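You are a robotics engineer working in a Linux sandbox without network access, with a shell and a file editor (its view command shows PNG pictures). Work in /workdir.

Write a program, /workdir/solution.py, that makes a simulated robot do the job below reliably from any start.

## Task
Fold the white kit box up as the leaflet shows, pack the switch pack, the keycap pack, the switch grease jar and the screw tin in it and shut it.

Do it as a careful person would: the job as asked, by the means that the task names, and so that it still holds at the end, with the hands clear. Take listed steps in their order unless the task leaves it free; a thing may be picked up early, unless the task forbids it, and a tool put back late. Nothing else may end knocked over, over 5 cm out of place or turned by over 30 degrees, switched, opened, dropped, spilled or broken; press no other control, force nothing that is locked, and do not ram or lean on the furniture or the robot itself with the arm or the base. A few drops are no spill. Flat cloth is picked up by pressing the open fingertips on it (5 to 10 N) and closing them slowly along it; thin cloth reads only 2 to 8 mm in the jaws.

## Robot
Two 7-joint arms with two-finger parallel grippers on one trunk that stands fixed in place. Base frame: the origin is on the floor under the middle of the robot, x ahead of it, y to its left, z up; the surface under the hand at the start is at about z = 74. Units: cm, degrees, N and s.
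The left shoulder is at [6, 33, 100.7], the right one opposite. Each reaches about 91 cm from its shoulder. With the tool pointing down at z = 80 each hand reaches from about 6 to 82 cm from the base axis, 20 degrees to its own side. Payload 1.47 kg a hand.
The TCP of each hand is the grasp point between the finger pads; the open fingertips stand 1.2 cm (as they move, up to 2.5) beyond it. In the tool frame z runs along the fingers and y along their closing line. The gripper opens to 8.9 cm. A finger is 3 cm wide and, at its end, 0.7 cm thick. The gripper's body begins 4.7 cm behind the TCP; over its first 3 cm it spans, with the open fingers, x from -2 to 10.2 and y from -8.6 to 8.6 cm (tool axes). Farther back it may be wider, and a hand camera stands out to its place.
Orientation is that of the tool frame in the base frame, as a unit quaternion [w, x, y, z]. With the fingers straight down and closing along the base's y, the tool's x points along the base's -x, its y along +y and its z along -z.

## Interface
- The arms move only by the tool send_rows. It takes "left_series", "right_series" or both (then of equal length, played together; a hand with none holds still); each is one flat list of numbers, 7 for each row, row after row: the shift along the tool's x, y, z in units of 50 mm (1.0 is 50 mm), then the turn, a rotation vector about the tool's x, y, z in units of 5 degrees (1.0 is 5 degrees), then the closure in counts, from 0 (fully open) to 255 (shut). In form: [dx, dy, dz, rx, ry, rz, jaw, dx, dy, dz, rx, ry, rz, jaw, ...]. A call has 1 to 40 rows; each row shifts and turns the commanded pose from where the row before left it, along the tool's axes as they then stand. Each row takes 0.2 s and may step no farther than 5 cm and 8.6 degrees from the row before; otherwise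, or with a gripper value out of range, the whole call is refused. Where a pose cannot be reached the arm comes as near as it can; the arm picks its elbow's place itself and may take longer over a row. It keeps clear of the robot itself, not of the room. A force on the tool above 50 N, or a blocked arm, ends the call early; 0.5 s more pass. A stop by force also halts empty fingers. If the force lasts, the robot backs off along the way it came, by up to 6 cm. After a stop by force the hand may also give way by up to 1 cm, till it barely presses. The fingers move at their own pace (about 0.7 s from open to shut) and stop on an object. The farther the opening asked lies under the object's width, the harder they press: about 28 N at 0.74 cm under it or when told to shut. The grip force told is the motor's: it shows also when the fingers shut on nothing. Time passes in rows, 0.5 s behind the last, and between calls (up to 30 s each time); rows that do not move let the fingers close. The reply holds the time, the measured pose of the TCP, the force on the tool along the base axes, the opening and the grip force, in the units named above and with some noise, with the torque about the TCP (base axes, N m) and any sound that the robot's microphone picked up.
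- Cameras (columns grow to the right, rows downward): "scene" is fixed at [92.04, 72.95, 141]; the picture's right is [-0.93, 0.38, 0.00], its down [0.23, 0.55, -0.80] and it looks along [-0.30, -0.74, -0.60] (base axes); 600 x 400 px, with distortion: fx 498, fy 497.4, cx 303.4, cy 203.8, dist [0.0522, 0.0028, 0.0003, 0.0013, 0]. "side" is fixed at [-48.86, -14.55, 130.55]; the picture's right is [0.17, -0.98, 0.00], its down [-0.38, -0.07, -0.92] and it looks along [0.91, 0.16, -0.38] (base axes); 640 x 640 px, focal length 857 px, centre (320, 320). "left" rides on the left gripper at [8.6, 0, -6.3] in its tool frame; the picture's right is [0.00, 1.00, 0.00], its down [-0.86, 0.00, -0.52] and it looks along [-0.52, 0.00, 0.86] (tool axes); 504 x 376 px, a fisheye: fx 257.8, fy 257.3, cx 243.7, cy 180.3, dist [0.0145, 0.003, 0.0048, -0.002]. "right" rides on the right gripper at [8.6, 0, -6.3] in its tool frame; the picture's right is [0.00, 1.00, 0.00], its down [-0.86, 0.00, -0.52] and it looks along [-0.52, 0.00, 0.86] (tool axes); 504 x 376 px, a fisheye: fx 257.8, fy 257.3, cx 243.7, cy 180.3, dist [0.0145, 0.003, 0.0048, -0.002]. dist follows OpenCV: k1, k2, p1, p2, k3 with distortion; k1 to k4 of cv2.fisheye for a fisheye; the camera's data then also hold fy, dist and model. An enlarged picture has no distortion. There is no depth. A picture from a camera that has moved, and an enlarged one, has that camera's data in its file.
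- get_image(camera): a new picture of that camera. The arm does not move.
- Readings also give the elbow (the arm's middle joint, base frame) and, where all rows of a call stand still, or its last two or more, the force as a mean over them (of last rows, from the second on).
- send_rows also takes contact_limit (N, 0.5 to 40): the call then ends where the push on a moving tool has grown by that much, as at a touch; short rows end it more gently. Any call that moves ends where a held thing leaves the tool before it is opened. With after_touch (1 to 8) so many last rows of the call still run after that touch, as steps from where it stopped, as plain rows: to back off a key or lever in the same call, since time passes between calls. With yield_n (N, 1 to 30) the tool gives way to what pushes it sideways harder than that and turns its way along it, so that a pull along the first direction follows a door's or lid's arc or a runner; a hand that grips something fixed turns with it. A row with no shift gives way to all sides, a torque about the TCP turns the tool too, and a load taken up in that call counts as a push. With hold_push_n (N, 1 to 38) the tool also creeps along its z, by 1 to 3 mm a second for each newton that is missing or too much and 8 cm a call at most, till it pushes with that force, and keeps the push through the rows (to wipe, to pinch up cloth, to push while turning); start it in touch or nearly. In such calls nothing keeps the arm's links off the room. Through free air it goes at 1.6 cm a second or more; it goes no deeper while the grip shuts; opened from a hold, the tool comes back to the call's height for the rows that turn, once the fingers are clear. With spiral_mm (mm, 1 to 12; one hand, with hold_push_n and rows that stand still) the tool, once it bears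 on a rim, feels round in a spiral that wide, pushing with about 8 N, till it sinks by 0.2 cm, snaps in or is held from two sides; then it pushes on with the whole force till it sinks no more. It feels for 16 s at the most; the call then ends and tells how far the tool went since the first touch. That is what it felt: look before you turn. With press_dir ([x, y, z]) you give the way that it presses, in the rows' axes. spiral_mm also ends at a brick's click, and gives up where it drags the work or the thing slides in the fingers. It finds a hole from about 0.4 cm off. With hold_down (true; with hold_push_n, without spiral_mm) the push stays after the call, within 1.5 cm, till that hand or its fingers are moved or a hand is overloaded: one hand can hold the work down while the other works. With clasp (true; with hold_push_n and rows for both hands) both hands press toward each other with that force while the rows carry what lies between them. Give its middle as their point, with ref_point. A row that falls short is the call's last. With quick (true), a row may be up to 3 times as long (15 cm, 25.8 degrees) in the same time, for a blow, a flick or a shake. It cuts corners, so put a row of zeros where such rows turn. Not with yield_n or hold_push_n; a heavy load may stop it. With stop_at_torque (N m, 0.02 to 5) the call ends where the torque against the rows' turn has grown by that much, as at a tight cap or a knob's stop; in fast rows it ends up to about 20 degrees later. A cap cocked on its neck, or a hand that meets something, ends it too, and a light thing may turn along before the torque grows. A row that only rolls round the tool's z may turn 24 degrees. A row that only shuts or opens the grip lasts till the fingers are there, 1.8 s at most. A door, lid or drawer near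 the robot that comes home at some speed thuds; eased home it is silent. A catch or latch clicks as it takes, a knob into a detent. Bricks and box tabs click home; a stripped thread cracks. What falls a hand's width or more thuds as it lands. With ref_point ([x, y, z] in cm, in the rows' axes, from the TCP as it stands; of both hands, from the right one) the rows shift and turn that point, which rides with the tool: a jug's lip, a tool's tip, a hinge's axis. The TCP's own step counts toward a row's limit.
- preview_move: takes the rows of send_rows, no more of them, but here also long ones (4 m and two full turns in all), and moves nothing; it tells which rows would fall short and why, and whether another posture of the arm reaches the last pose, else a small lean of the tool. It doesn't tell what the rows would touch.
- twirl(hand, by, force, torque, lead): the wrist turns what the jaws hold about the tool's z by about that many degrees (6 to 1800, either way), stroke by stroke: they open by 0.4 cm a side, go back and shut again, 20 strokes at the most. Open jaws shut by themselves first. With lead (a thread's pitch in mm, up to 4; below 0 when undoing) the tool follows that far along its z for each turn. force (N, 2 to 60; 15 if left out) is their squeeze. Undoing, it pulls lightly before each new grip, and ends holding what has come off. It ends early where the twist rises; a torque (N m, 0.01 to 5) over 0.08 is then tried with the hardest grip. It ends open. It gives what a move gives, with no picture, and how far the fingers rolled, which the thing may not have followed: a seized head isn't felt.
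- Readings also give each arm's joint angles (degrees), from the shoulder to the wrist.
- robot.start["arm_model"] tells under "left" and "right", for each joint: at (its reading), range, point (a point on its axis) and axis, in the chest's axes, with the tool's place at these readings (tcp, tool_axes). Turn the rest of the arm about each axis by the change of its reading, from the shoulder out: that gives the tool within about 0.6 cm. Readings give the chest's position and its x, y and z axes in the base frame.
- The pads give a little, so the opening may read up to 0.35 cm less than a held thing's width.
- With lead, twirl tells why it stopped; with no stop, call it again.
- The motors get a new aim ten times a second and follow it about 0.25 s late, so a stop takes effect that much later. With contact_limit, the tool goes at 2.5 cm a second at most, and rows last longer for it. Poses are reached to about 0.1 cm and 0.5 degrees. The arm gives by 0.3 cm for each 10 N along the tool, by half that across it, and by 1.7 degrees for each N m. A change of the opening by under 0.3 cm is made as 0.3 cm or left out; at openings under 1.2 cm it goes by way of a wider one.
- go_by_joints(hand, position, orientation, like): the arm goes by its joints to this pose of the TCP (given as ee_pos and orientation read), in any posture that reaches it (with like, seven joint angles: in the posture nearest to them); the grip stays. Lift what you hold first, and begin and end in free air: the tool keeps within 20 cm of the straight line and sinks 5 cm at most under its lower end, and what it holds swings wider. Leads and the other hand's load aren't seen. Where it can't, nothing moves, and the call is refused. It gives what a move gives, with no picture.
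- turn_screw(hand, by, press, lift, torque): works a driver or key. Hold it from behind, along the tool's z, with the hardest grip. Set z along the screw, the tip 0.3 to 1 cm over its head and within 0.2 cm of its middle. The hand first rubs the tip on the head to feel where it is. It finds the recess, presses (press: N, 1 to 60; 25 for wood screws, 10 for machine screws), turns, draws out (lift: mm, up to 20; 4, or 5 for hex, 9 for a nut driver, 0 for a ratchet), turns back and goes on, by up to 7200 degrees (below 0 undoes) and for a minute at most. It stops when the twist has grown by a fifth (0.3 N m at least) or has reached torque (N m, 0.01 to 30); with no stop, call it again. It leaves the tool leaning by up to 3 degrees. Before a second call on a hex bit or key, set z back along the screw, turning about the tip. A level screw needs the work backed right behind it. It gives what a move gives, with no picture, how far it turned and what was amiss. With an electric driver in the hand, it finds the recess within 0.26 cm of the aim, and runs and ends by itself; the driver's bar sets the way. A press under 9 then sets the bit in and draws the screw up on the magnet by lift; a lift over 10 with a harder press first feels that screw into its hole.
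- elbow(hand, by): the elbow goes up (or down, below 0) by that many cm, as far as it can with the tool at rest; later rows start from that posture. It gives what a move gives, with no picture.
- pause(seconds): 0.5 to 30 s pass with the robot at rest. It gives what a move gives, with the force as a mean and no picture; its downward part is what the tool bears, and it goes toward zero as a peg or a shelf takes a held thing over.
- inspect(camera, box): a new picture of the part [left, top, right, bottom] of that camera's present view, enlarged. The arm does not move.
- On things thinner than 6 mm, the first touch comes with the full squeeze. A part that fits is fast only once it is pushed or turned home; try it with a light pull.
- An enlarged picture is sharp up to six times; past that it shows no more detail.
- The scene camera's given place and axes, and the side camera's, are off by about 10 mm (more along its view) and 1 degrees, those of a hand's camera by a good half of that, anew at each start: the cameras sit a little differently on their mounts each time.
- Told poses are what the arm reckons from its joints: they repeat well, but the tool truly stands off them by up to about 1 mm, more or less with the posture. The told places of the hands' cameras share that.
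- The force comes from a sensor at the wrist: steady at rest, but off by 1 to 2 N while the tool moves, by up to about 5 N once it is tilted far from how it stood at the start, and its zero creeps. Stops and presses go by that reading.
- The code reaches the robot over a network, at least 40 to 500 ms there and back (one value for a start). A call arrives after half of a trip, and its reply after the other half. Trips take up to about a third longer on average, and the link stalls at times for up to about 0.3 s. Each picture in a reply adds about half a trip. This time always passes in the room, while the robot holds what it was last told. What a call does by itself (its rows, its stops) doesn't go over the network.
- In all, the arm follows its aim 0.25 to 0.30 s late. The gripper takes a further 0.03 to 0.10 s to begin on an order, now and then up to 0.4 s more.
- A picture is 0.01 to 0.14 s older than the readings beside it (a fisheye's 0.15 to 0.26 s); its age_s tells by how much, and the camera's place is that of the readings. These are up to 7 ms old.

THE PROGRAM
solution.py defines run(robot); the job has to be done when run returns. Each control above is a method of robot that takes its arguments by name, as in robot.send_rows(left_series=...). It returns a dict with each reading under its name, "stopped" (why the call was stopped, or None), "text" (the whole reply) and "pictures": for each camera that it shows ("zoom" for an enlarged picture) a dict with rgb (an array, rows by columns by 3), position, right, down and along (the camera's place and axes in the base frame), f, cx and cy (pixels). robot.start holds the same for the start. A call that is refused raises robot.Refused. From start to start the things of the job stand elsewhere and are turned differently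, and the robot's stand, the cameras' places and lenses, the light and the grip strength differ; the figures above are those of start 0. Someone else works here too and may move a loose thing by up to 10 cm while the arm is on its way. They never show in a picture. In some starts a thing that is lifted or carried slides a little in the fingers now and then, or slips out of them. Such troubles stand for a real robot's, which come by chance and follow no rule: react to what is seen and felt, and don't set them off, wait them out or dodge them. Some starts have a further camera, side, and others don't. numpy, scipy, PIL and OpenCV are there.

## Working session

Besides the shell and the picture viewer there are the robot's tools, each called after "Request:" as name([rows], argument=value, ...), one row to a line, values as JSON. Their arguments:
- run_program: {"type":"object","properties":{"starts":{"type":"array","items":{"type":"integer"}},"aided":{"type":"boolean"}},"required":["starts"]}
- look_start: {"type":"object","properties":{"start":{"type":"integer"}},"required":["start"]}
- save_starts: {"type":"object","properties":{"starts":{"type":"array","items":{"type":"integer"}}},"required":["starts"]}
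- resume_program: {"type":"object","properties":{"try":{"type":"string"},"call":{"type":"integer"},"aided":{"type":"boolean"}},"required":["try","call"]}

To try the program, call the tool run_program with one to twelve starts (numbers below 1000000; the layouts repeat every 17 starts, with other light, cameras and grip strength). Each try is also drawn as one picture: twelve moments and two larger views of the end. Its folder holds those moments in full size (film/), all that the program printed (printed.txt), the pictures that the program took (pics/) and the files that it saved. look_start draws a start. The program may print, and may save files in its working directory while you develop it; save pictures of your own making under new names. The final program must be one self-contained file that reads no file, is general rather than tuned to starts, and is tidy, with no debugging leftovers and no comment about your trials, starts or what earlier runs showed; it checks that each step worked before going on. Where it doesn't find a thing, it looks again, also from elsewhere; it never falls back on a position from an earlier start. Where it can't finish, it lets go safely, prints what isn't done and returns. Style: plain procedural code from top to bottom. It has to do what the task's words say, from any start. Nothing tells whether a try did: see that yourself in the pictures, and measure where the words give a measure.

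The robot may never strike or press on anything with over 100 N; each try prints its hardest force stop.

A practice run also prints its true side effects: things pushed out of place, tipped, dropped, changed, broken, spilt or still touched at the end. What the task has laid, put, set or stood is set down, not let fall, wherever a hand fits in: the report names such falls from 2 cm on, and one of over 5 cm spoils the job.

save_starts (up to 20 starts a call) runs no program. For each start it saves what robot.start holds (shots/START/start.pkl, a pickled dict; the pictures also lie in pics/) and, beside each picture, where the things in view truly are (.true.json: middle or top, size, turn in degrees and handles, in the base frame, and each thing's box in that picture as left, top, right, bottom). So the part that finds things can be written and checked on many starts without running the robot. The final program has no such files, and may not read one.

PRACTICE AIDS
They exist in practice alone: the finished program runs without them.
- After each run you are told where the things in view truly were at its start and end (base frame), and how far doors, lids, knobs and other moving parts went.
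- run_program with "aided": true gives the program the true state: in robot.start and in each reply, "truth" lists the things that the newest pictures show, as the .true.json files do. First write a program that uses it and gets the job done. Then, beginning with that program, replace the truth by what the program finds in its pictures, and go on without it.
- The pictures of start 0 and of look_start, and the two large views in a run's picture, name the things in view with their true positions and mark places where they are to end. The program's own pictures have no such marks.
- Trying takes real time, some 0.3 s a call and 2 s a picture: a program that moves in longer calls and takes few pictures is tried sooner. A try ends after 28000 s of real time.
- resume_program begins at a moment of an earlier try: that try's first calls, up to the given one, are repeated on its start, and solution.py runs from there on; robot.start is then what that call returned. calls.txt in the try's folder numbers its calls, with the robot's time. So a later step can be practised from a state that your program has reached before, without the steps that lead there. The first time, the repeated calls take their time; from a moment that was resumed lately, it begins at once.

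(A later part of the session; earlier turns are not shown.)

```bash
cd /workdir; ls; wc -l src/*; cat src/1_motion.py
```

```text
dev
pics
runs
shots
solution.py
src
start0
  305 src/1_motion.py
  198 src/2_vision.py
  157 src/3_track.py
  315 src/4_fold.py
  220 src/5_pack.py
   66 src/6_shut.py
   34 src/7_run.py
 1295 total
"""Fold the white kit box, pack the four things in it and shut it.

Places are given in the box's frame, in cm: the origin lies on the table under the middle of the
base, U points to the box's right, V back toward the lid and UP up.
"""
import re
from types import SimpleNamespace

import cv2
import numpy as np
from scipy.ndimage import gaussian_filter1d
from scipy.optimize import least_squares
from scipy.spatial import cKDTree
from scipy.spatial.transform import Rotation

U, V, UP = np.eye(3)
TABLE_Z = 74.0
CARD = 0.3                  # thickness of the card
WALL = 5.05                 # height of the folded walls
OPEN = 8.89                 # widest opening of the jaws
TIP = 2.43                  # the shut fingertips stand this far beyond the TCP
FINGER = 1.5                # half the width of a finger

S = SimpleNamespace()       # the robot, its last reply and all that is known of the scene


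class Stuck(Exception):
    """A step could not be done."""


# ---------------------------------------------------------------------------------- geometry

def sin(degrees):
    return np.sin(np.radians(degrees))


def cos(degrees):
    return np.cos(np.radians(degrees))


def unit(vector):
    return np.asarray(vector, float) / np.linalg.norm(vector)


def turn(axis, degrees):
    return Rotation.from_rotvec(np.radians(degrees) * unit(axis)).as_matrix()


def span(first, last, step):
    """Values from first to last, both included, at most step apart."""
    return np.linspace(first, last, int(np.ceil(abs(last - first) / step)) + 1)


def placed(points, where):
    """Points of a thing that stands on the table at where = (x, y, yaw), in the base frame."""
    return np.asarray(points, float) @ turn(UP, where[2]).T + (where[0], where[1], TABLE_Z)


def local(points, where):
    """The inverse of placed."""
    return (np.asarray(points, float) - (where[0], where[1], TABLE_Z)) @ turn(UP, where[2])


def leaning(toward, degrees):
    """The way the fingers point when the hand leans over toward a side."""
    return -unit(toward) * sin(degrees) - UP * cos(degrees)


def spoke(out, degrees):
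    """The direction of a panel that pointed out when flat, once it is folded up by degrees."""
    return out * cos(degrees) + UP * sin(degrees)


def swung(points, hinge, out, degrees):
    """Where points of such a panel get to."""
    return hinge + (points - hinge) @ turn(np.cross(out, UP), degrees).T


def apart(first, second):
    """How far two places (x, y, yaw) of the box differ, in cm at its far parts."""
    return np.linalg.norm(placed([20 * V, -15 * V], first) - placed([20 * V, -15 * V], second), axis=1).max()


def pose(point, along, camera, at=(0, 0, TIP), where=None):
    """The TCP's pose that puts the tool's point at on a point of the box, or of a thing at where."""
    where = S.box if where is None else where
    z = unit(along)
    x = unit(camera - z * (z @ camera))
    axes = turn(UP, where[2]) @ np.column_stack([x, np.cross(z, x), z])
    return placed(point, where) - axes @ at, axes


def distance(first, second):
    """How far two poses differ, in cm at a point near the tool."""
    return np.linalg.norm(first[0] - second[0]) + 10 * np.linalg.norm(first[1] - second[1])


def tip_length(width):
    """How far the fingertips stand beyond the TCP at an opening."""
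    return np.sqrt(5.5 ** 2 - (3.55 - (OPEN - width) / 2) ** 2) - 3.0


# ---------------------------------------------------------------------------------- the arms

def measured(hand):
    w, x, y, z = S.reply[hand + "_orientation"]
    return np.array(S.reply[hand + "_ee_pos"], float), Rotation.from_quat([x, y, z, w]).as_matrix()


def tip(hand, at=(0, 0, TIP)):
    position, axes = measured(hand)
    return local(position + axes @ at, S.box)


def force(hand):
    return np.array(S.reply[hand + "_ft_force"]) @ turn(UP, S.box[2])


def opening(hand):
    return S.reply[hand + "_grip_width"]


def shoulder(hand):
    return S.chest + S.arms[hand]["point"][0]


def forward(hand, joints):
    """The TCP's position and axes at these joint angles, and the Jacobian there."""
    arm = S.arms[hand]
    axes, shift, points, spins = np.eye(3), S.chest, [], []
    for point, axis, at, angle in zip(arm["point"], arm["axis"], arm["at"], joints):
        points.append(axes @ point + shift)
        spins.append(axes @ axis)
        axes = axes @ turn(axis, angle - at)
        shift = points[-1] - axes @ point
    position = axes @ arm["tcp"] + shift
    jacobian = np.hstack([np.cross(spins, position - np.array(points)), spins]).T
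    return position, axes @ np.transpose(arm["tool_axes"]), jacobian


def give(hand):
    """The matrix of how far the tool gives under a force, in cm per N along the base axes."""
    jacobian = forward(hand, S.reply[hand + "_joint angles"])[2][:3]
    return jacobian @ jacobian.T / 80000 + 0.0175 * np.eye(3)


def loaded(hand, goal, load):
    """The pose to command so that the tool stays at goal while load pushes on it."""
    return (goal[0] - S.give[hand] @ turn(UP, S.box[2]) @ load, *goal[1:])


def reaches(hand, goal):
    """Whether the wrist can get to where this pose needs it, with the arm still a little bent."""
    along = goal[1][:, 2]
    arm = goal[0] - 24.7 * along - shoulder(hand)
    return np.hypot(np.linalg.norm(np.cross(arm, along)) - 7.6, arm @ along) < 63


def in_reach(hand, point, along, camera, where=None):
    """The fingers' direction along, tipped toward the shoulder by as little as reaching a point needs."""
    toward = local(shoulder(hand), S.box if where is None else where) - point
    for degrees in range(0, 46, 3):
        tipped = turn(np.cross(UP, toward), degrees) @ along
        if reaches(hand, pose(point, tipped, camera, where=where)):
            return tipped
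    raise Stuck(f"a place is out of the {hand} hand's reach")


def move(hand, poses, step=4.0, degrees=8.0, holding=False, **options):
    """Goes through poses (position, axes[, opening]); returns why it was stopped, or ''."""
    position, axes = S.aim[hand]
    width, rows = S.width[hand], []
    for goal in poses:
        width = goal[2] if len(goal) > 2 else width
        spin = Rotation.from_matrix(axes.T @ goal[1]).as_rotvec()
        count = max(np.linalg.norm(goal[0] - position) / step, np.degrees(np.linalg.norm(spin)) / degrees)
        for part in np.linspace(0, 1, max(1, int(np.ceil(count - 1e-6))) + 1)[1:]:
            rows.append((position + (goal[0] - position) * part,
                         axes @ Rotation.from_rotvec(spin * part).as_matrix(), width))
        position, axes = goal[:2]
    for first in range(0, len(rows), 40):
        series = []
        for position, axes, width in rows[first:first + 40]:
            before, frame = S.aim[hand]
            spin = Rotation.from_matrix(frame.T @ axes).as_rotvec(degrees=True)
            closure = np.clip(round(255 * (1 - width / OPEN)), 0, 255)
            series += [*((position - before) @ frame / 5), *(spin / 5), closure]
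            S.aim[hand], S.width[hand] = (position, axes), width
        S.reply = S.robot.send_rows(**{hand + "_series": [float(n) for n in series]}, **options)
        S.clicks += sum(line.count("click") for line in S.reply["text"].splitlines() if line.startswith("heard"))
        why = S.reply["stopped"] or ("out of reach" if "out of reach" in S.reply["text"] else "")
        if why:
            S.aim[hand] = measured(hand)
            if "passed its limit" in why or "blocked" in why:
                raise Stuck(f"the {hand} hand ran into something")
            if why == "out of reach" or ("left the tool" in why and not holding):
                row = first + int(re.search(r"row (\d+)", S.reply["stopped"] or S.reply["text"])[1]) - 1
                if why != "out of reach":
                    return move(hand, rows[row:], step, degrees, **options)
                if distance(S.aim[hand], rows[row]) < 1.5:
                    return move(hand, rows[row + 1:], step, degrees, holding, **options)
            return why
    return ""


def shift(hand, by, **options):
    position, axes = S.aim[hand]
    return move(hand, [(position + turn(UP, S.box[2]) @ by, axes)], **options)


def jaws(hand, width):
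    if width != S.width[hand]:
        move(hand, [(*S.aim[hand], width)])


def route(hand, start, goal):
    """Poses from start to goal, rolling the way round that keeps the last joint in its range."""
    swing = Rotation.align_vectors([goal[1][:, 2]], [start[1][:, 2]])[0]
    roll = Rotation.from_matrix((swing.as_matrix() @ start[1]).T @ goal[1]).as_rotvec(degrees=True)[2]
    ways = []
    for angle in (roll, roll - np.copysign(360, roll)):
        count = max(abs(angle) / 7.5, np.linalg.norm(goal[0] - start[0]) / 4, swing.magnitude() / 0.1)
        poses = [(start[0] + (goal[0] - start[0]) * part,
                  Rotation.from_rotvec(swing.as_rotvec() * part).as_matrix() @ start[1] @ turn(UP, angle * part))
                 for part in np.linspace(0, 1, int(count * 1.15) + 2)[1:]]
        joints = np.array(S.reply[hand + "_joint angles"], float)
        for position, axes in poses + poses[-1:]:
            now, frame, jacobian = forward(hand, joints)
            jacobian[3:] *= 20
            error = np.r_[position - now, 20 * Rotation.from_matrix(axes @ frame.T).as_rotvec()]
            joints += np.degrees(jacobian.T @ np.linalg.solve(jacobian @ jacobian.T + 4 * np.eye(6), error))
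        ways.append((abs(joints[6]), poses))
        if abs(joints[6]) < 160:
            break
    return min(ways, key=lambda way: way[0])[1]


def unfold_arm(hand, goal):
    """Goes by the joints to a pose high in free air, in the plain posture with the elbow up."""
    ahead, camera = (np.degrees(np.arctan2(y, x)) for x, y, _ in (goal[0] - shoulder(hand), goal[1][:, 0]))
    side = 1 if hand == "left" else -1
    like = [-side * ahead, 10, 0, 120, 0, 50, side * ((camera - ahead + 180) % 360 - 180)]
    quaternion = np.roll(Rotation.from_matrix(goal[1]).as_quat(), 1)
    try:
        S.reply = S.robot.go_by_joints(hand=hand, position=goal[0].tolist(), orientation=quaternion.tolist(),
                                       like=[float(angle) for angle in like])
    except S.robot.Refused:
        pass
    S.aim[hand] = measured(hand)


def travel(hand, goal, height=12, **options):
    """Rises to a height over the table, goes across and comes down on a pose in free air."""
    for again in (False, True):
        start, above = [(np.r_[position[:2], max(position[2], TABLE_Z + height)], axes)
                        for position, axes in (S.aim[hand], goal[:2])]
        down = [(np.r_[goal[0][:2], z], goal[1]) for z in span(above[0][2], goal[0][2], 2.5)]
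        why = move(hand, [start, start] + route(hand, start, above) + down + [goal[:2]], 4.9, 8.5, **options)
        if "left the tool" in why:
            return why
        S.aim[hand] = measured(hand)
        wound_up = abs(S.reply[hand + "_joint angles"][2]) > 30
        if not why and (again or not wound_up):
            if distance(S.aim[hand], goal) > 0.15:
                move(hand, [goal[:2]])
            S.give[hand] = give(hand)
            return ""
        if again or why not in ("", "out of reach"):
            raise Stuck(f"the {hand} hand could not get to its place ({why})")
        high = (np.r_[S.aim[hand][0][:2], max(S.aim[hand][0][2], TABLE_Z + 22)], S.aim[hand][1])
        move(hand, [high])
        unfold_arm(hand, S.aim[hand])


def touch(hand, depth, limit=2.5, **options):
    """Lowers the hand till it touches something, slowly where that is due at depth; tells whether it did."""
    position, axes = S.aim[hand]
    steps = [*span(0, max(0, depth - 0.7), 0.45)[1:], *span(max(0, depth - 0.55), depth + 0.8, 0.16)]
    return bool(move(hand, [(position - UP * step, axes) for step in steps], contact_limit=limit, **options))


def bear_down(hand, newtons):
    """Presses straight down and keeps pressing while the other hand works."""
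    way = -unit(give(hand) @ UP)
    move(hand, [S.aim[hand]] * 5, hold_push_n=float(newtons * -way[2]), hold_down=True,
         press_dir=[float(n) for n in way @ S.aim[hand][1]])
    S.give[hand] = give(hand)
    S.aim[hand] = loaded(hand, measured(hand), UP * (force(hand) @ UP))


def lift_off(hand, height=2):
    """Takes the load off the tool the way it was put on, then raises it."""
    position, axes = measured(hand)
    move(hand, [(position, axes), (position + UP * height, axes)], step=1)
    S.aim[hand] = measured(hand)


def wake(robot):
    S.robot, S.reply = robot, robot.start
    S.arms, S.chest = robot.start["arm_model"], np.array(robot.start["chest position"], float)
    S.aim = {hand: measured(hand) for hand in ("left", "right")}
    S.give = {hand: give(hand) for hand in S.aim}
    S.width = {hand: OPEN for hand in S.aim}
    S.mount = {hand: np.zeros(6) for hand in S.aim}
    S.box, S.table, S.depth, S.clicks = np.zeros(3), np.zeros(3), np.inf, 0
```

```bash
cd /workdir; cat src/4_fold.py
```

```text
# ---------------------------------------------------------------------------------- folding

SIDE = np.array([10.15, 0, CARD / 2])
WING = np.array([9.71, 17.7, CARD / 2])
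BACK = np.array([0, 6.15, CARD / 2])


def panel(hinge, out, length, half, moment, most, rest, slack):
    """A panel: the middle of its hinge, the way it points, its length and half the width of its free edge,
    the moment (N cm) that bends it, how far it is bent, the angle at which it is to rest and how much less will do."""
    return SimpleNamespace(**locals())


MIRROR = np.array([-1, 1, 1])
PANELS = {"right side": panel(SIDE, U, 4.85, 5, 16, 172, 88, 5),
          "left side": panel(SIDE * MIRROR, -U, 4.85, 5, 16, 172, 88, 5),
          "right wing": panel(WING, U, 3.69, 1.7, 14, 162, 83, 2),
          "left wing": panel(WING * MIRROR, -U, 3.69, 1.7, 14, 160, 83, 2),
          "flap": panel(np.array([0, 22.27, CARD / 2]), V, 3.93, 7, 24, 130, 70, 6)}


def free_edge(name, degrees):
    """Points along a panel's free edge, when it is folded up by degrees."""
    part = PANELS[name]
    length = part.length + (0.3 if "wing" in name else 0)
    along = np.linspace(-part.half, part.half, 15)[:, None] * np.cross(part.out, UP)
    return part.hinge + length * spoke(part.out, degrees) + along


def blade(hand, part, out, up, load=(0, 0, 0), short=0.0):
    """The pose with the shut fingers' inner edge, short of their tips, at out and up from the foot of a panel's hinge.

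    Close to its own shoulder the hand leans inward, as the arm moves jerkily when it is folded up tight.
    """
    point = np.r_[(part.hinge + part.out * out)[:2], up]
    lean = np.clip(2.2 * (36.5 - np.linalg.norm((local(shoulder(hand), S.box) - point)[:2])), 0, 24)
    return loaded(hand, pose(point, leaning(-part.out, lean), part.out, (-FINGER, 0, TIP - short)), load)


def prise(hand, part, extra):
    """Presses the fingers against a flat panel's edge and lifts it by friction; tells whether it came."""
    out, length = part.out, part.length
    lift = part.moment / length
    push = 5.5 + 1.4 * lift + extra

    def at():
        point = tip(hand, (-FINGER, 0, TIP))
        return (point - part.hinge) @ out, point[2]

    travel(hand, blade(hand, part, length + 0.45, 0.9), 19)
    if not touch(hand, 0.9, 3):
        return False
    move(hand, [blade(hand, part, length + 0.45, at()[1] - 0.03, 3 * UP)] * 2)
    floor = at()[1]
    move(hand, [blade(hand, part, length - 0.05, floor, 3 * out + 3 * UP)]
         + [blade(hand, part, length - 0.1, floor, push * out + 3 * UP)] * 2, step=0.09)
    edge, radius = at()[0], length - 0.1
    move(hand, [blade(hand, part, edge + radius * (cos(a) - 1) + 0.1 * sin(a),
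                      floor + radius * sin(a) + 0.1 * (1 - cos(a)),
                      push * spoke(out, a) + lift * min(1, a / 15) * spoke(out, a - 90))
                for a in (0, 2, 4, 6, 8, 10, 13, *range(16, 53, 4))], step=0.5)
    came = force(hand) @ spoke(out, 52) > 3
    move(hand, [blade(hand, part, edge - length * (1 - cos(52)) + 1.1, length * sin(52) - 0.3),
                blade(hand, part, edge + 0.7, length * sin(22))], step=1)
    return came


def overbend(hand, part):
    """Sweeps a panel that already stands off the table far over, and lets it spring back."""
    out, length, most = part.out, part.length, part.most
    drop = length * sin(22) - 0.4
    lowest = length * sin(62) - drop

    def over(a):
        radius = min(length - 0.9, lowest + (a - 90) / 40)
        return blade(hand, part, radius * cos(a) + 0.15 * sin(a), 0.15 + radius * sin(a) - 0.15 * cos(a),
                     spoke(out, a - 90) * part.moment / radius)

    freely = min(most, 140)
    move(hand, [blade(hand, part, length + 0.9, 0.4)], step=1.5)
    move(hand, [blade(hand, part, length * cos(a) + 0.15 * sin(a), length * sin(a),
                      out * 1.6 * part.moment / length, drop) for a in range(22, 63, 5)]
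         + [over(a) for a in span(90, freely, 5)], step=0.6)
    move(hand, [over(a) for a in (*span(freely, most, 3), most)], contact_limit=18)
    move(hand, [over(a) for a in span(freely, 95, 10)] + [blade(hand, part, length * cos(75) + 1, lowest)], step=1.5)


def crease(hand, name, tries):
    """Folds a panel up; tells whether it rests at its angle."""
    part = PANELS[name]
    jaws(hand, 0)
    if name not in S.outline:
        travel(hand, blade(hand, part, part.length + 0.9, 7), 19)
    if name not in S.outline or prise(hand, part, tries):
        S.outline.pop(name, None)
        overbend(hand, part)
    position, axes = S.aim[hand]
    move(hand, [(np.r_[position[:2], TABLE_Z + 10], axes), blade(hand, part, tries % 2 * 2, 12)])
    S.angle[name] = fold_angle(photograph(hand), lambda a: free_edge(name, a), range(121))
    if S.angle[name] > 55:
        part.most = min(172, part.most + 1.6 * (part.rest - S.angle[name]))
    elif S.angle[name] > 15:
        S.outline.pop(name, None)
    return S.angle[name] >= part.rest - part.slack


def fold_ear(hand, name, tries, first=-45, most=134, least=55):
    """Sweeps an ear inward from first to most degrees; tells whether it rests at more than least."""
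    side, end = name.split()[0] + " side", 1 if "back" in name else -1
    part = PANELS[side]
    out, hinge = part.out, part.hinge + 5.83 * end * V
    camera = U if hand == "right" else -U
    along = in_reach(hand, hinge + 3.5 * out + 5 * end * V + UP, -UP, camera)

    def push(a, aside=None, clear=0.0):
        # Up to square the finger slides outward, which keeps the ear's foot from catching in the base's crease.
        aside = np.interp(a, [10, 50, 100, 120], [1.5, -0.7, 0.3, -1.4]) if aside is None else aside
        ear, face = end * V * cos(a) - out * sin(a), out * cos(a) + end * V * sin(a)
        corner = aside * out + end * V * np.interp(a, [-15, 10], [-1, 1])
        return pose(hinge + 4 * ear + (CARD / 2 + clear) * face + corner + 1.2 * UP, along, camera)

    def top_edge(a):
        flat = hinge + 4.63 * out + np.linspace(1, 3.4, 15)[:, None] * end * V
        return swung(swung(flat, hinge, end * V, a), part.hinge, out, S.angle[side])

    most += 2 * tries
    travel(hand, push(first, clear=2.2))
    if move(hand, [push(a) for a in span(first, most, 7)] + [push(most)] * 2, step=0.8, contact_limit=6):
        shift(hand, 1.2 * out, step=0.3)
        move(hand, [push(a) for a in span(105, most, 7)] + [push(most)] * 2, step=0.8, contact_limit=6)
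    move(hand, [push(a, np.interp(a, [85, 110], [-1.2, -1.6])) for a in span(most, 50, 10)], step=1.5)
    shift(hand, 6 * UP, step=3)
    position, axes = push(65, 1.2)
    move(hand, [(position + 11 * UP, axes)])
    picture = photograph(hand)
    S.angle[side] = fold_angle(picture, lambda a: free_edge(side, a), range(55, 100)) or S.angle[side]
    return fold_angle(picture, top_edge, range(0, 121, 2)) > least


def press_ear(hand, name, tries):
    """Bends a back ear so far over that it stays square to its side; tells whether it does."""
    if not fold_ear(hand, name, tries, 60, 170, 80):
        return False
    S.outline[name] = border([(10, 5.68), (6.8, 5.68)], WALL - 0.25, [1 if hand == "right" else -1], True, 0.25)
    return True


def roll_front_wall():
    """Rolls the front strip up over the ears and down inside, ending in a pinch; tells whether the strip came."""
    root = np.array([-2, -6.16, CARD / 2])

    def finger(point, lean, aside, short=0.0, width=0.0, load=(0, 0, 0)):
        at = (0, width / 2 + aside, tip_length(width) - short)
        return loaded("left", (*pose(point, leaning(-V, lean), -U, at), width), load)

    def on_strip(wall, inner, distance):
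        top = inner - np.interp(inner - wall, [0, 20, 65, 180], [0, 10, 13, 90])
        return (root + 4.78 * spoke(-V, wall) + 0.69 * spoke(-V, top) + distance * spoke(-V, inner)
                + CARD / 2 * spoke(-V, inner - 90))

    def lean(a):
        return np.interp(a, [100, 140, 170, 200], [17, -8, -8, 0])

    def at_edge(a, length, load=(0, 0, 0)):
        return finger(root + length * spoke(-V, a) + CARD / 2 * spoke(-V, a - 90), lean(a), 0.65,
                      np.interp(a, [5, 30], [0.45, 0.8]), load=load)

    travel("left", at_edge(0, 10.9))
    move("left", [at_edge(0, 9.6)], step=0.15, contact_limit=2.5)
    length = 10.05 - (S.aim["left"][0] - at_edge(0, 10.05)[0]) @ turn(UP, S.box[2]) @ V
    poses = [at_edge(a, np.interp(a, [15, 50], [length, 10.05]),
                     np.interp(a, [15, 35], [4.5, 2]) * spoke(-V, a) + 2.5 * min(1, a / 10) * spoke(-V, a - 90))
             for a in (0, 0, 2, 4, 7, 10, 13, 16, *range(20, 51, 5))]
    for a in range(65, 181, 5):
        load = (np.interp(a, [60, 100, 130], [2.5, 1.5, 0]) * spoke(-V, a - 90)
                + np.interp(a, [60, 100, 120, 180], [1, 5, 8, 6.5]) * UP)
        poses.append(finger(on_strip(min(80, a - 19), a, np.interp(a, [60, 80], [3.8, 3.6])), lean(a),
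                            np.interp(a, [100, 180], [0.6, 0.3]), np.interp(a, [100, 180], [0.2, 0]), load=load))
    move("left", poses + poses[-1:] * 2, step=1)
    if force("left")[2] < 2.5:
        return False
    move("left", [finger(on_strip(80, 180, 3.6 - 0.3 * width / 4.6), lean(180), 0.3, 0, width, 6.5 * UP)
                  for width in [*np.linspace(0.9, 4.6, 9), 4.6, 4.6]], step=1)
    for angles in (range(185, 201, 5), range(205, 216, 5), range(220, 241, 5), range(245, 261, 5)):
        poses = []
        for a in angles:
            wall, aside = np.interp(a, [195, 225], [80, 90]), np.interp(a, [180, 200], [0.3, 0])
            point = on_strip(wall, a, 3.6)
            outside = root[1] - 4.78 * cos(wall) - np.interp(a, [190, 205], [0.55, 0.15])
            poses.append(finger(point, lean(a), aside, 0, min(4.6, point[1] - outside - aside),
                                np.interp(a, [180, 230, 260], [6.5, 4, 0]) * UP))
        move("left", poses, step=1)
    move("left", [finger(np.array([-2, -5.82, 1.4]), 0, 0)] * 4)
    return True


def lock_front_wall():
    """Pinches the wall low down, rocks it till it has closed up and pushes its tabs home; tells whether both clicked."""
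    def pinch(height, width, newtons, rock=0):
        return loaded("left", pose((-2, -6.31, height), leaning(U, rock), -U, (0, -width / 2, TIP)), newtons * UP)

    S.give["left"] = give("left")
    if opening("left") > 1.1:
        wide = max(2.5, opening("left") + 0.6)
        move("left", [(*pinch(tip("left")[2], wide, 0), wide)] * 3 + [pinch(1.3, wide, 8)] * 3, step=0.5)
        move("left", [(*pinch(tip("left")[2], 1, 3), 0)] * 5)
    height = tip("left")[2]
    for rock in (8, -8) * 5:
        if S.clicks < 2 and opening("left") > 1:
            move("left", [pinch(height, opening("left") - 0.2, 6 * (opening("left") - 1.3), rock)] * 2, degrees=4)
    for newtons in (0, 15, 28, 36, 42, 46, 50):
        if S.clicks < 2 and 0.8 < opening("left") < 1.1 and force("left")[2] < 43:
            move("left", [pinch(height, opening("left"), newtons)] * 3)
    move("left", [pinch(height, opening("left"), 0)] * 2)
    return S.clicks >= 2


def fold_front_wall(hand, name, tries):
    """Tells whether the double wall stands with both tabs in their slots."""
    S.clicks = 0
    locked = roll_front_wall() and opening(hand) < 2.7 and any(lock_front_wall() for _ in range(3))
    withdraw(hand)
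    jaws(hand, 0)
    if locked:
        S.outline["front"] = border([(0, -6.31), (10.35, -6.31), (10.35, 5.9)], WALL)
        S.outline["rim"] = border([(10.2, -5.8), (10.2, 5.4)], WALL - 0.1, cut=True)
        S.angle["right side"] = S.angle["left side"] = 89
    return locked


def flap_edge(wall, lid):
    """Points along the flap's free edge, with the back wall and the lid at these angles to the table."""
    return swung(swung(free_edge("flap", S.angle["flap"]), BACK + 4.83 * V, V, lid - wall), BACK, V, wall)


def raise_lid(hand, name, tries):
    """Creases the back wall by swinging the lid up by its right wing; tells whether it rests half open."""
    wing = S.angle["right wing"]
    tilt = turn(V, 90 - wing)

    def grip(angle, back=0.0):
        lid = turn(U, angle + np.interp(angle, [46, 95], [0, -20]))
        along = lid @ tilt @ leaning(V, 28)
        point = BACK + 4.75 * spoke(V, angle) + lid @ ((9.71, 6.32, 0) + 1.35 * spoke(U, wing))
        return pose(point - along * back, along, lid @ tilt @ V)

    start = S.angle.get(name, 0)
    jaws(hand, 3)
    travel(hand, grip(start, 5))
    move(hand, [grip(start)], step=1.5)
    jaws(hand, 0)
    move(hand, [grip(a) for a in [*span(start, 95, 4), 95, 95, *span(91, 46, 4), 46]], step=1.2, holding=True)
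    jaws(hand, 3)
    position, axes = S.aim[hand]
    move(hand, [(position - 6 * axes[:, 2], axes)])
    jaws(hand, 0)
    picture = look(hand, np.array([2, 27, 18]), U)
    S.angle[name] = S.angle["lid"] = fold_angle(picture, lambda a: flap_edge(a, a), span(0, 60, 0.25))
    return S.angle[name] > 25


def on_base(side):
    """The hold on the base's right (side 1) or left (side -1) half: spot, fingers' direction, camera, newtons."""
    return np.array([4.5 * side, 0, CARD]), leaning((side, 0.4 * side, 0), 15), side * U, 28


def on_lid(u, v, newtons):
    return np.array([u, v, CARD]), leaning(-V, 35), -U, newtons


def set_out():
    """Finds the blank and the place at the table's edge where it is to be folded."""
    S.tint = {hand: tint(S.robot.start["pictures"][hand]) for hand in S.aim}
    S.outline, S.angle = blank_outline(), {}
    S.lookout = {"right": (np.array([20, 19, 17]), (1, 0.5, 0))}
    jaws("right", 0)
    survey_table(discover_box())
    S.work = work_place()


def side_and_ears(hand):
    return (crease, hand, f"{hand} side"), (fold_ear, hand, f"{hand} front ear"), (fold_ear, hand, f"{hand} back ear")


def fold_right_side():
    home = S.aim["left"]
    while_held(on_base(-1), *side_and_ears("right"))
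    travel("left", home)
    bring_box()


def fold_left_side():
    calibrate_left()
    while_held(on_base(1), *side_and_ears("left"))


def fold_front():
    bring_box()
    while_held((np.array([0, 4, CARD]), leaning(V, 30), V, 30), (fold_front_wall, "left", "front wall"))


def press_left_ear():
    while_held(on_base(1), (press_ear, "left", "left back ear"))


def fold_wings_and_flap():
    while_held(on_lid(-3, 17.5, 30), (crease, "right", "right wing"))
    while_held(on_lid(5, 17.5, 30), (crease, "right", "left wing"))
    while_held(on_lid(0, 15.5, 34), (crease, "right", "flap"))


def fold_back_wall():
    while_held(on_base(-1), (press_ear, "right", "right back ear"), (raise_lid, "right", "back wall"))
```

```bash
cd /workdir; cat src/2_vision.py src/3_track.py
```

```text
# ---------------------------------------------------------------------------------- seeing

BROWN = 0.1


def tint(picture):
    """A camera's colour cast: the colour of the brightest parts of its picture, which are white card."""
    rgb = cv2.blur(picture["rgb"], (5, 5)).reshape(-1, 3)
    return np.median(rgb[rgb.min(axis=1) >= np.percentile(rgb.min(axis=1), 93)], axis=0)


def photograph(hand):
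    move(hand, [S.aim[hand]])
    picture = S.robot.get_image(camera=hand)["pictures"][hand]
    return dict(picture, hand=hand, rgb=np.float32(picture["rgb"] * (200 / S.tint[hand])))


def eye(picture):
    """Where a hand's camera truly stood, and its axes."""
    axes = np.column_stack([picture["right"], picture["down"], picture["along"]])
    mount = S.mount[picture["hand"]]
    return picture["position"] + axes @ mount[:3], axes @ Rotation.from_rotvec(mount[3:], degrees=True).as_matrix()


def colours(picture, points):
    """What a picture shows at an array of points in the base frame; black outside it."""
    position, axes = eye(picture)
    x, y, z = np.moveaxis((points - position) @ axes, -1, 0)
    off_axis = np.hypot(x, y) + 1e-9
    angle = np.minimum(np.arctan2(off_axis, z), 1.4)
    scale = angle * np.polyval([*picture["dist"][::-1], 1], angle ** 2) / off_axis
    columns, rows = picture["cx"] + picture["f"] * x * scale, picture["cy"] + picture["fy"] * y * scale
    return cv2.remap(picture["rgb"], columns.astype("f4"), rows.astype("f4"), cv2.INTER_LINEAR)


def green(rgb):
    """Which of these colours are the table's."""
    return rgb[..., 1] > 1.15 * rgb[..., 0] + 4


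def brown(rgb):
    """How much these colours are like the card's cut edge."""
    return (rgb[..., 0] - rgb[..., 2]) / (rgb.mean(axis=-1) + 20)


def grid(middle, radius, cell):
    """A square of points on the table; rows go along y and columns along x."""
    x, y = np.meshgrid(*2 * [np.arange(-radius, radius + cell / 2, cell)])
    return np.dstack([middle[0] + x, middle[1] + y, np.full(x.shape, TABLE_Z)])


def border(corners, height, sides=(1, -1), cut=False, step=0.7):
    """Points (u, v, height, outward normal, cut) along an edge of the box's right half, or its mirror image.

    A cut edge shows as a brown line; any other as the place where card ends and table begins.
    """
    rows = []
    for first, last in zip(np.array(corners), np.array(corners[1:])):
        du, dv = last - first
        for part in span(0, 1, step / np.hypot(du, dv))[1:-1]:
            rows.append([*(first + (last - first) * part), height, *unit([dv, -du, 0]), cut])
    return np.vstack([np.array(rows) * (side, 1, 1, side, 1, 1, 1) for side in sides])


def blank_outline():
    """The edges of the flat blank, by the part that they belong to."""
    side = [(10.5, -11.87), (13.85, -11.87), (14.78, -9.8), (14.78, -6), (15, -6),
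            (15, 5.9), (14.78, 5.9), (14.78, 9.4), (13.75, 11.36), (12.5, 11.36)]
    wing = [(11.43, 12.35), (12.45, 13.55), (13.72, 15.85), (13.72, 20), (10, 21.47)]
    return {"front": border([(9.6, -16.3), (9.9, -11.9)], CARD),
            "right side": border(side, CARD, [1]), "left side": border(side, CARD, [-1]),
            "right wing": border(wing, CARD, [1]), "left wing": border(wing, CARD, [-1]),
            "flap": border([(9.2, 22.3), (8.1, 26.2), (0, 26.2)], CARD)}


def search_box(picture, radius, yaws):
    """The place near the last known one where the box's outline best matches the picture."""
    outline = np.vstack(list(S.outline.values()))
    cells = grid(S.box, radius + 30, 0.5)
    lines = cv2.dilate(np.float32(brown(cv2.blur(picture["rgb"], (3, 3))) > BROWN), np.ones((5, 5)))
    layers = []
    for height, cut in np.unique(outline[:, [2, 6]], axis=0):
        shown = (colours(dict(picture, rgb=lines), cells + UP * height) if cut
                 else green(colours(picture, cells)) | green(colours(picture, cells + UP * height)))
        layers.append((np.float32(shown), outline[(outline[:, 2] == height) & (outline[:, 6] == cut)], cut))
    found = []
    for yaw in yaws:
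        score = 0
        for shown, edge, cut in layers:
            kernel = np.zeros((121, 121), "f4")
            for weight, out in ((1, 0 if cut else 0.8), (-1, -0.8)):
                spots = np.rint((edge[:, :3] + out * edge[:, 3:6]) @ turn(UP, yaw).T * 2).astype(int) + 60
                np.add.at(kernel, (spots[:, 1], spots[:, 0]), weight)
            score = score + cv2.matchTemplate(shown, kernel, cv2.TM_CCORR)
        _, best, _, (column, row) = cv2.minMaxLoc(cv2.GaussianBlur(score, (3, 3), 0))
        found.append((best, *cells[row + 60, column + 60, :2], yaw))
    return np.array(max(found)[1:])


def sightings(picture, reach):
    """Rays (camera axes) to the edges that show within reach of the outline, with its points and normals."""
    outline = np.vstack(list(S.outline.values()))
    points, normals, cut = outline[:, :3], outline[:, 3:6], outline[:, 6] > 0
    position, axes = eye(picture)
    points[~cut & (np.sum((local(position, S.box) - points) * normals, axis=1) > 0), 2] = 0
    offsets = np.arange(-reach - 0.48, reach + 0.5, 0.04)
    lines = placed(points[:, None] + offsets[:, None] * normals[:, None], S.box)
    rgb, index = colours(picture, lines), np.arange(len(points))
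    signal = np.where(cut[:, None], brown(gaussian_filter1d(rgb, 2.5, axis=1)),
                      gaussian_filter1d(rgb[..., 1] - rgb[..., 0], 3, axis=1, order=1))
    step = np.argmax(signal[:, 12:-12], axis=1) + 12
    inside, outside = rgb[index, step - 11], rgb[index, step + 11]
    good = np.where(cut, (signal[index, step] > np.maximum(BROWN, 0.06 + brown(inside))) & (inside[:, 0] > 45),
                    green(outside) & ~green(inside) & (inside[:, 0] > outside[:, 0]))
    return ((lines[index, step] - position) @ axes)[good], points[good], normals[good]


def misses(picture, rays, points, normals):
    """How far the sightings lie outside the outline."""
    position, axes = eye(picture)
    rays = rays @ axes.T
    hits = position + rays * ((TABLE_Z + points[:, 2] - position[2]) / rays[:, 2])[:, None]
    return np.sum((local(hits, S.box) - points) * normals, axis=1)


def fit_box(pictures, hand=None):
    """Fits the box's place, and the mount of that hand's camera, to pictures.

    Returns for each picture how many sightings bear the fit out, across the box and along it.
    """
    def errors(values):
        S.box = values[:3]
        if hand:
            S.mount[hand] = values[3:]
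        return np.concatenate([(values[:3] - before) * 0.05, values[3:] * 0.05]
                              + [misses(picture, *sights) for picture, sights in zip(pictures, seen)])

    before = S.box
    for reach in (1.6, 1.6, 0.9, 0.5, 0.4) if hand else (0.9, 0.5, 0.4):
        seen = [sightings(picture, reach) for picture in pictures]
        guess = np.r_[S.box, S.mount[hand] if hand else []]
        errors(least_squares(errors, guess, loss="cauchy", f_scale=reach / 4).x)
    return np.array([np.sum(sights[2][abs(misses(picture, *sights)) < 0.15, :2] ** 2, axis=0)
                     for picture, sights in zip(pictures, seen)])


def fold_angle(picture, edge_at, angles):
    """The angle at which a panel's brown cut edge, with the points edge_at(angle), shows; 0 if at none."""
    rgb = colours(picture, placed([edge_at(angle) for angle in angles], S.box))
    shown = gaussian_filter1d(np.median(cv2.dilate(brown(rgb), np.ones((3, 1))), axis=1), 1.5)
    return angles[shown.argmax()] if shown.max() > BROWN else 0


def survey_table(pictures):
    """Finds the table's frame (from its front right corner), its depth and the spots that things take up."""
    cells = grid(S.box, 60, 0.5)
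    spots = local(cells, S.box)
    blank = np.zeros(cells.shape[:2], "u1")
    corners = (placed(np.vstack(list(S.outline.values()))[:, :3], S.box) - cells[0, 0])[:, :2] * 2
    cv2.fillConvexPoly(blank, cv2.convexHull(np.rint(corners).astype("i4")), 1)
    blank = cv2.dilate(blank, np.ones((5, 5)))
    bare = np.any([green(colours(picture, cells)) for picture in pictures], axis=0)
    bare = cv2.morphologyEx(np.uint8(bare & (np.linalg.norm(spots, axis=2) < 60)), cv2.MORPH_OPEN, np.ones((3, 3)))
    patches = cv2.connectedComponents(bare | blank)[1]
    top = (bare > 0) & (patches == patches[120, 120])
    yaw = S.box[2] + (cv2.minAreaRect(spots[top][:, :2].astype("f4"))[2] + 45) % 90 - 45
    u, v, _ = local(cells[top], (0, 0, yaw)).T
    S.table = np.r_[placed((u.max(), v.min(), 0), (0, 0, yaw))[:2], yaw]
    S.depth = v.max() - v.min()
    taken = cv2.morphologyEx(1 - (bare | blank), cv2.MORPH_OPEN, np.ones((4, 4))) > 0
    taken = local(cells[taken], S.table)
    S.taken = taken[(taken[:, 0] < -2) & (taken[:, 1] > 1.5) & (taken[:, 1] < S.depth - 2), :2]


def work_place():
    """Where the blank is best folded: its front strip over the table's edge, clear of things, in reach."""
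    crowd = cKDTree(S.taken)
    swept = np.vstack([*(edge[::4, :3] for edge in blank_outline().values()),
                       [(-18, -6, 0), (-18, 0, 0), (-18, 6, 0), (-17, 18, 0), (-25, 18, 0), (-25, 21, 0), (-19, 24, 0)]])
    borne = np.array([(16.5, 15, 0), (16.5, 20, 0), (-17, -2, 0), (0, 38.2, 0), (-10, -8, 0), (6, -7, 0)])
    u, v = (values.ravel() for values in np.meshgrid(np.arange(-32, -12, 0.5), np.arange(4, 16, 0.5)))
    middles = np.column_stack([u, v, 0 * u])[:, None]
    found = []
    for yaw in range(-46, 47, 2):
        axes = turn(UP, yaw).T
        spots = middles + borne @ axes
        off = np.maximum(0, np.max([spots[..., 0], -spots[..., 1], spots[..., 1] - S.depth], axis=0))
        strip = np.maximum(0, (middles + np.array([-2, -13, 0]) @ axes)[:, 0, 1])
        gaps = crowd.query((middles + swept @ axes)[..., :2], distance_upper_bound=2)[0]
        cost = 30 * (off.sum(axis=1) + strip) + 10 * np.maximum(0, 2 - gaps).sum(axis=1)
        for hand, best, wrist in (("left", (-6, -55, 0), (-2, -26, 0)), ("right", (42, -12, 0), (17, 5, 0))):
            ways = (middles + np.array([best, wrist]) @ axes - local(shoulder(hand), S.table))[..., :2]
            misfit, room = np.linalg.norm(ways, axis=2).T
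            cost += misfit + 4 * np.maximum(0, 24 - room)
        found.append((cost.min(), *placed(middles[cost.argmin(), 0], S.table)[:2], S.table[2] + yaw))
    return np.array(min(found)[1:])


# ---------------------------------------------------------------------------------- keeping track of the box

def other(hand):
    return "left" if hand == "right" else "right"


def hover(hand, point, camera, where=None):
    """Brings a hand over a point, upright as far as its reach allows, and clear of the wall behind the table."""
    position, axes = pose(point, in_reach(hand, point, -UP, np.array(camera), where), np.array(camera), where=where)
    position -= turn(UP, S.table[2]) @ V * max(0, local(position, S.table)[1] - (S.depth - 11))
    if np.linalg.norm(position - S.aim[hand][0]) > 1:
        travel(hand, (position, axes), point[2] + TIP)


def look(hand, point, camera, where=None):
    hover(hand, point, camera, where)
    return photograph(hand)


def calibrate(hand, *views):
    """Finds how a hand's camera sits on its mount; returns the pictures, or nothing if they don't agree."""
    pictures = [look(hand, *view) for view in (*views, S.lookout[hand])]
    support = fit_box(pictures, hand)
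    return pictures if min(support[:-1].min(), support[-1].sum()) > 8 else []


def discover_box():
    """Finds the flat blank with the right hand's camera, which is calibrated on it; returns the pictures."""
    middle = np.r_[(S.aim["left"][0] + S.aim["right"][0])[:2] / 2, 0]
    position, axes = S.aim["right"]
    for offset in ((0, 0, 0), (12, 0, 0), (0, -15, 0), (12, 0, 8)):
        if any(offset):
            travel("right", (position + offset, axes))
        pictures = [photograph("right")]
        fits = []
        for quarter in range(0, 360, 90):
            S.box, S.mount["right"] = middle, np.zeros(6)
            S.box = search_box(pictures[0], 35, range(quarter - 180, quarter - 90, 3))
            fits.append((fit_box(pictures, "right").sum(), S.box, S.mount["right"]))
        support, S.box, S.mount["right"] = max(fits, key=lambda fit: fit[0])
        views = support > 60 and calibrate("right", ((-1, 4, 19), -U), ((0, 9, 19), V), ((7, 6, 17), U))
        if views:
            return pictures + views
    raise Stuck("the box was not found")


def calibrate_left():
    """Calibrates the left hand's camera on the box and gives that hand its lookout."""
    for _ in range(3):
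        before = S.box
        S.lookout["left"] = (np.array([-14, -4, 17]), (-1, -1, 0))
        if calibrate("left", ((-2, 14, 17), V), ((-7, 8, 17), -U), ((-2, 6, 17), -V)):
            return
        del S.lookout["left"]
        S.box, S.mount["left"] = before, np.zeros(6)
        find_box()
    raise Stuck("the left hand's pictures of the box do not agree")


def find_box():
    """Looks from the hands' lookouts where the box is now, and searches for it if it has been moved."""
    last = S.box
    for rise in (0, 6, 12):
        pictures = [look(hand, point + UP * rise, camera, last) for hand, (point, camera) in S.lookout.items()]
        for picture in [None] + pictures:
            S.box = last
            if picture:
                S.box = search_box(picture, 12 + rise, last[2] + np.arange(-30, 31, 3))
            support = fit_box(pictures)
            if support.sum(axis=0).min() > 8 and support.sum(axis=1).min() > 5:
                return
        S.box = last
    raise Stuck("the box was lost from sight")


def in_place(hand):
    """Whether a hand's camera shows the box where it was last found."""
    expected = S.box
    still = fit_box([photograph(hand)]).sum() > 5 and apart(S.box, expected) < 1.2
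    S.box = expected
    return still


def hold(hand, spot, along, camera, newtons, at=(0, 0, TIP)):
    """Pins the box down at a spot, and checks with the other hand's camera that it is still in place."""
    for _ in range(4):
        find_box()
        hover(other(hand), *S.lookout[other(hand)])
        jaws(hand, 0)
        travel(hand, pose((*spot[:2], 8), in_reach(hand, spot + 2 * UP, along, camera), camera, at))
        if touch(hand, 7.7 - spot[2]) and tip(hand, at)[2] < spot[2] + 1.5:
            bear_down(hand, newtons)
            if in_place(other(hand)):
                return
        lift_off(hand, 8)
    raise Stuck("the box could not be held down")


def let_go(hand):
    """Takes the working hand out of the way, then ends this hand's hold."""
    hover(other(hand), *S.lookout[other(hand)])
    lift_off(hand)


def withdraw(hand):
    """Lets go of what the jaws pinch and takes the hand up, out of the box."""
    if opening(hand) > 0.1:
        jaws(hand, min(OPEN, opening(hand) + 2))
    lift_off(hand, max(1, 12 - tip(hand)[2]))


def while_held(grip, *jobs):
    """Does jobs (function, hand, panel, ...) with the box held down; after a failure the hold is renewed."""
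    held = False
    for job, hand, name, *settings in jobs:
        for tries in range(4):
            if not held:
                hold(other(hand), *grip)
            try:
                held = job(hand, name, tries, *settings)
            except Stuck as trouble:
                held = False
                print(f"At the {name}: {trouble}.")
                withdraw(hand)
            if held:
                break
            let_go(other(hand))
        else:
            raise Stuck(f"the {name} did not stay as it was folded")
    let_go(other(hand))


def bring_box():
    """Slides the box by its right side to the work place, unless it is there."""
    def grip(up, where):
        return pose(SIDE + up * UP, -UP, V, where=where)

    for _ in range(4):
        find_box()
        if apart(S.box, S.work) < 2:
            return
        jaws("right", 4)
        travel("right", grip(7, S.box))
        if not move("right", [grip(2.4, S.box)], step=0.5, contact_limit=4):
            jaws("right", 0)
            if 0.12 < opening("right") < 0.7:
                move("right", [grip(2.4, S.work)] * 2, step=0.8, degrees=2, holding=True)
                position, axes = measured("right")
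                yaw = np.degrees(np.arctan2(-axes[0, 0], axes[1, 0]))
                S.box = np.r_[(position - grip(2.4, (0, 0, yaw))[0])[:2], yaw]
        jaws("right", 4.5)
        shift("right", 8 * UP, step=2)
        hover("right", *S.lookout["right"])
        jaws("right", 0)
    raise Stuck("the box could not be brought to the table's edge")
```

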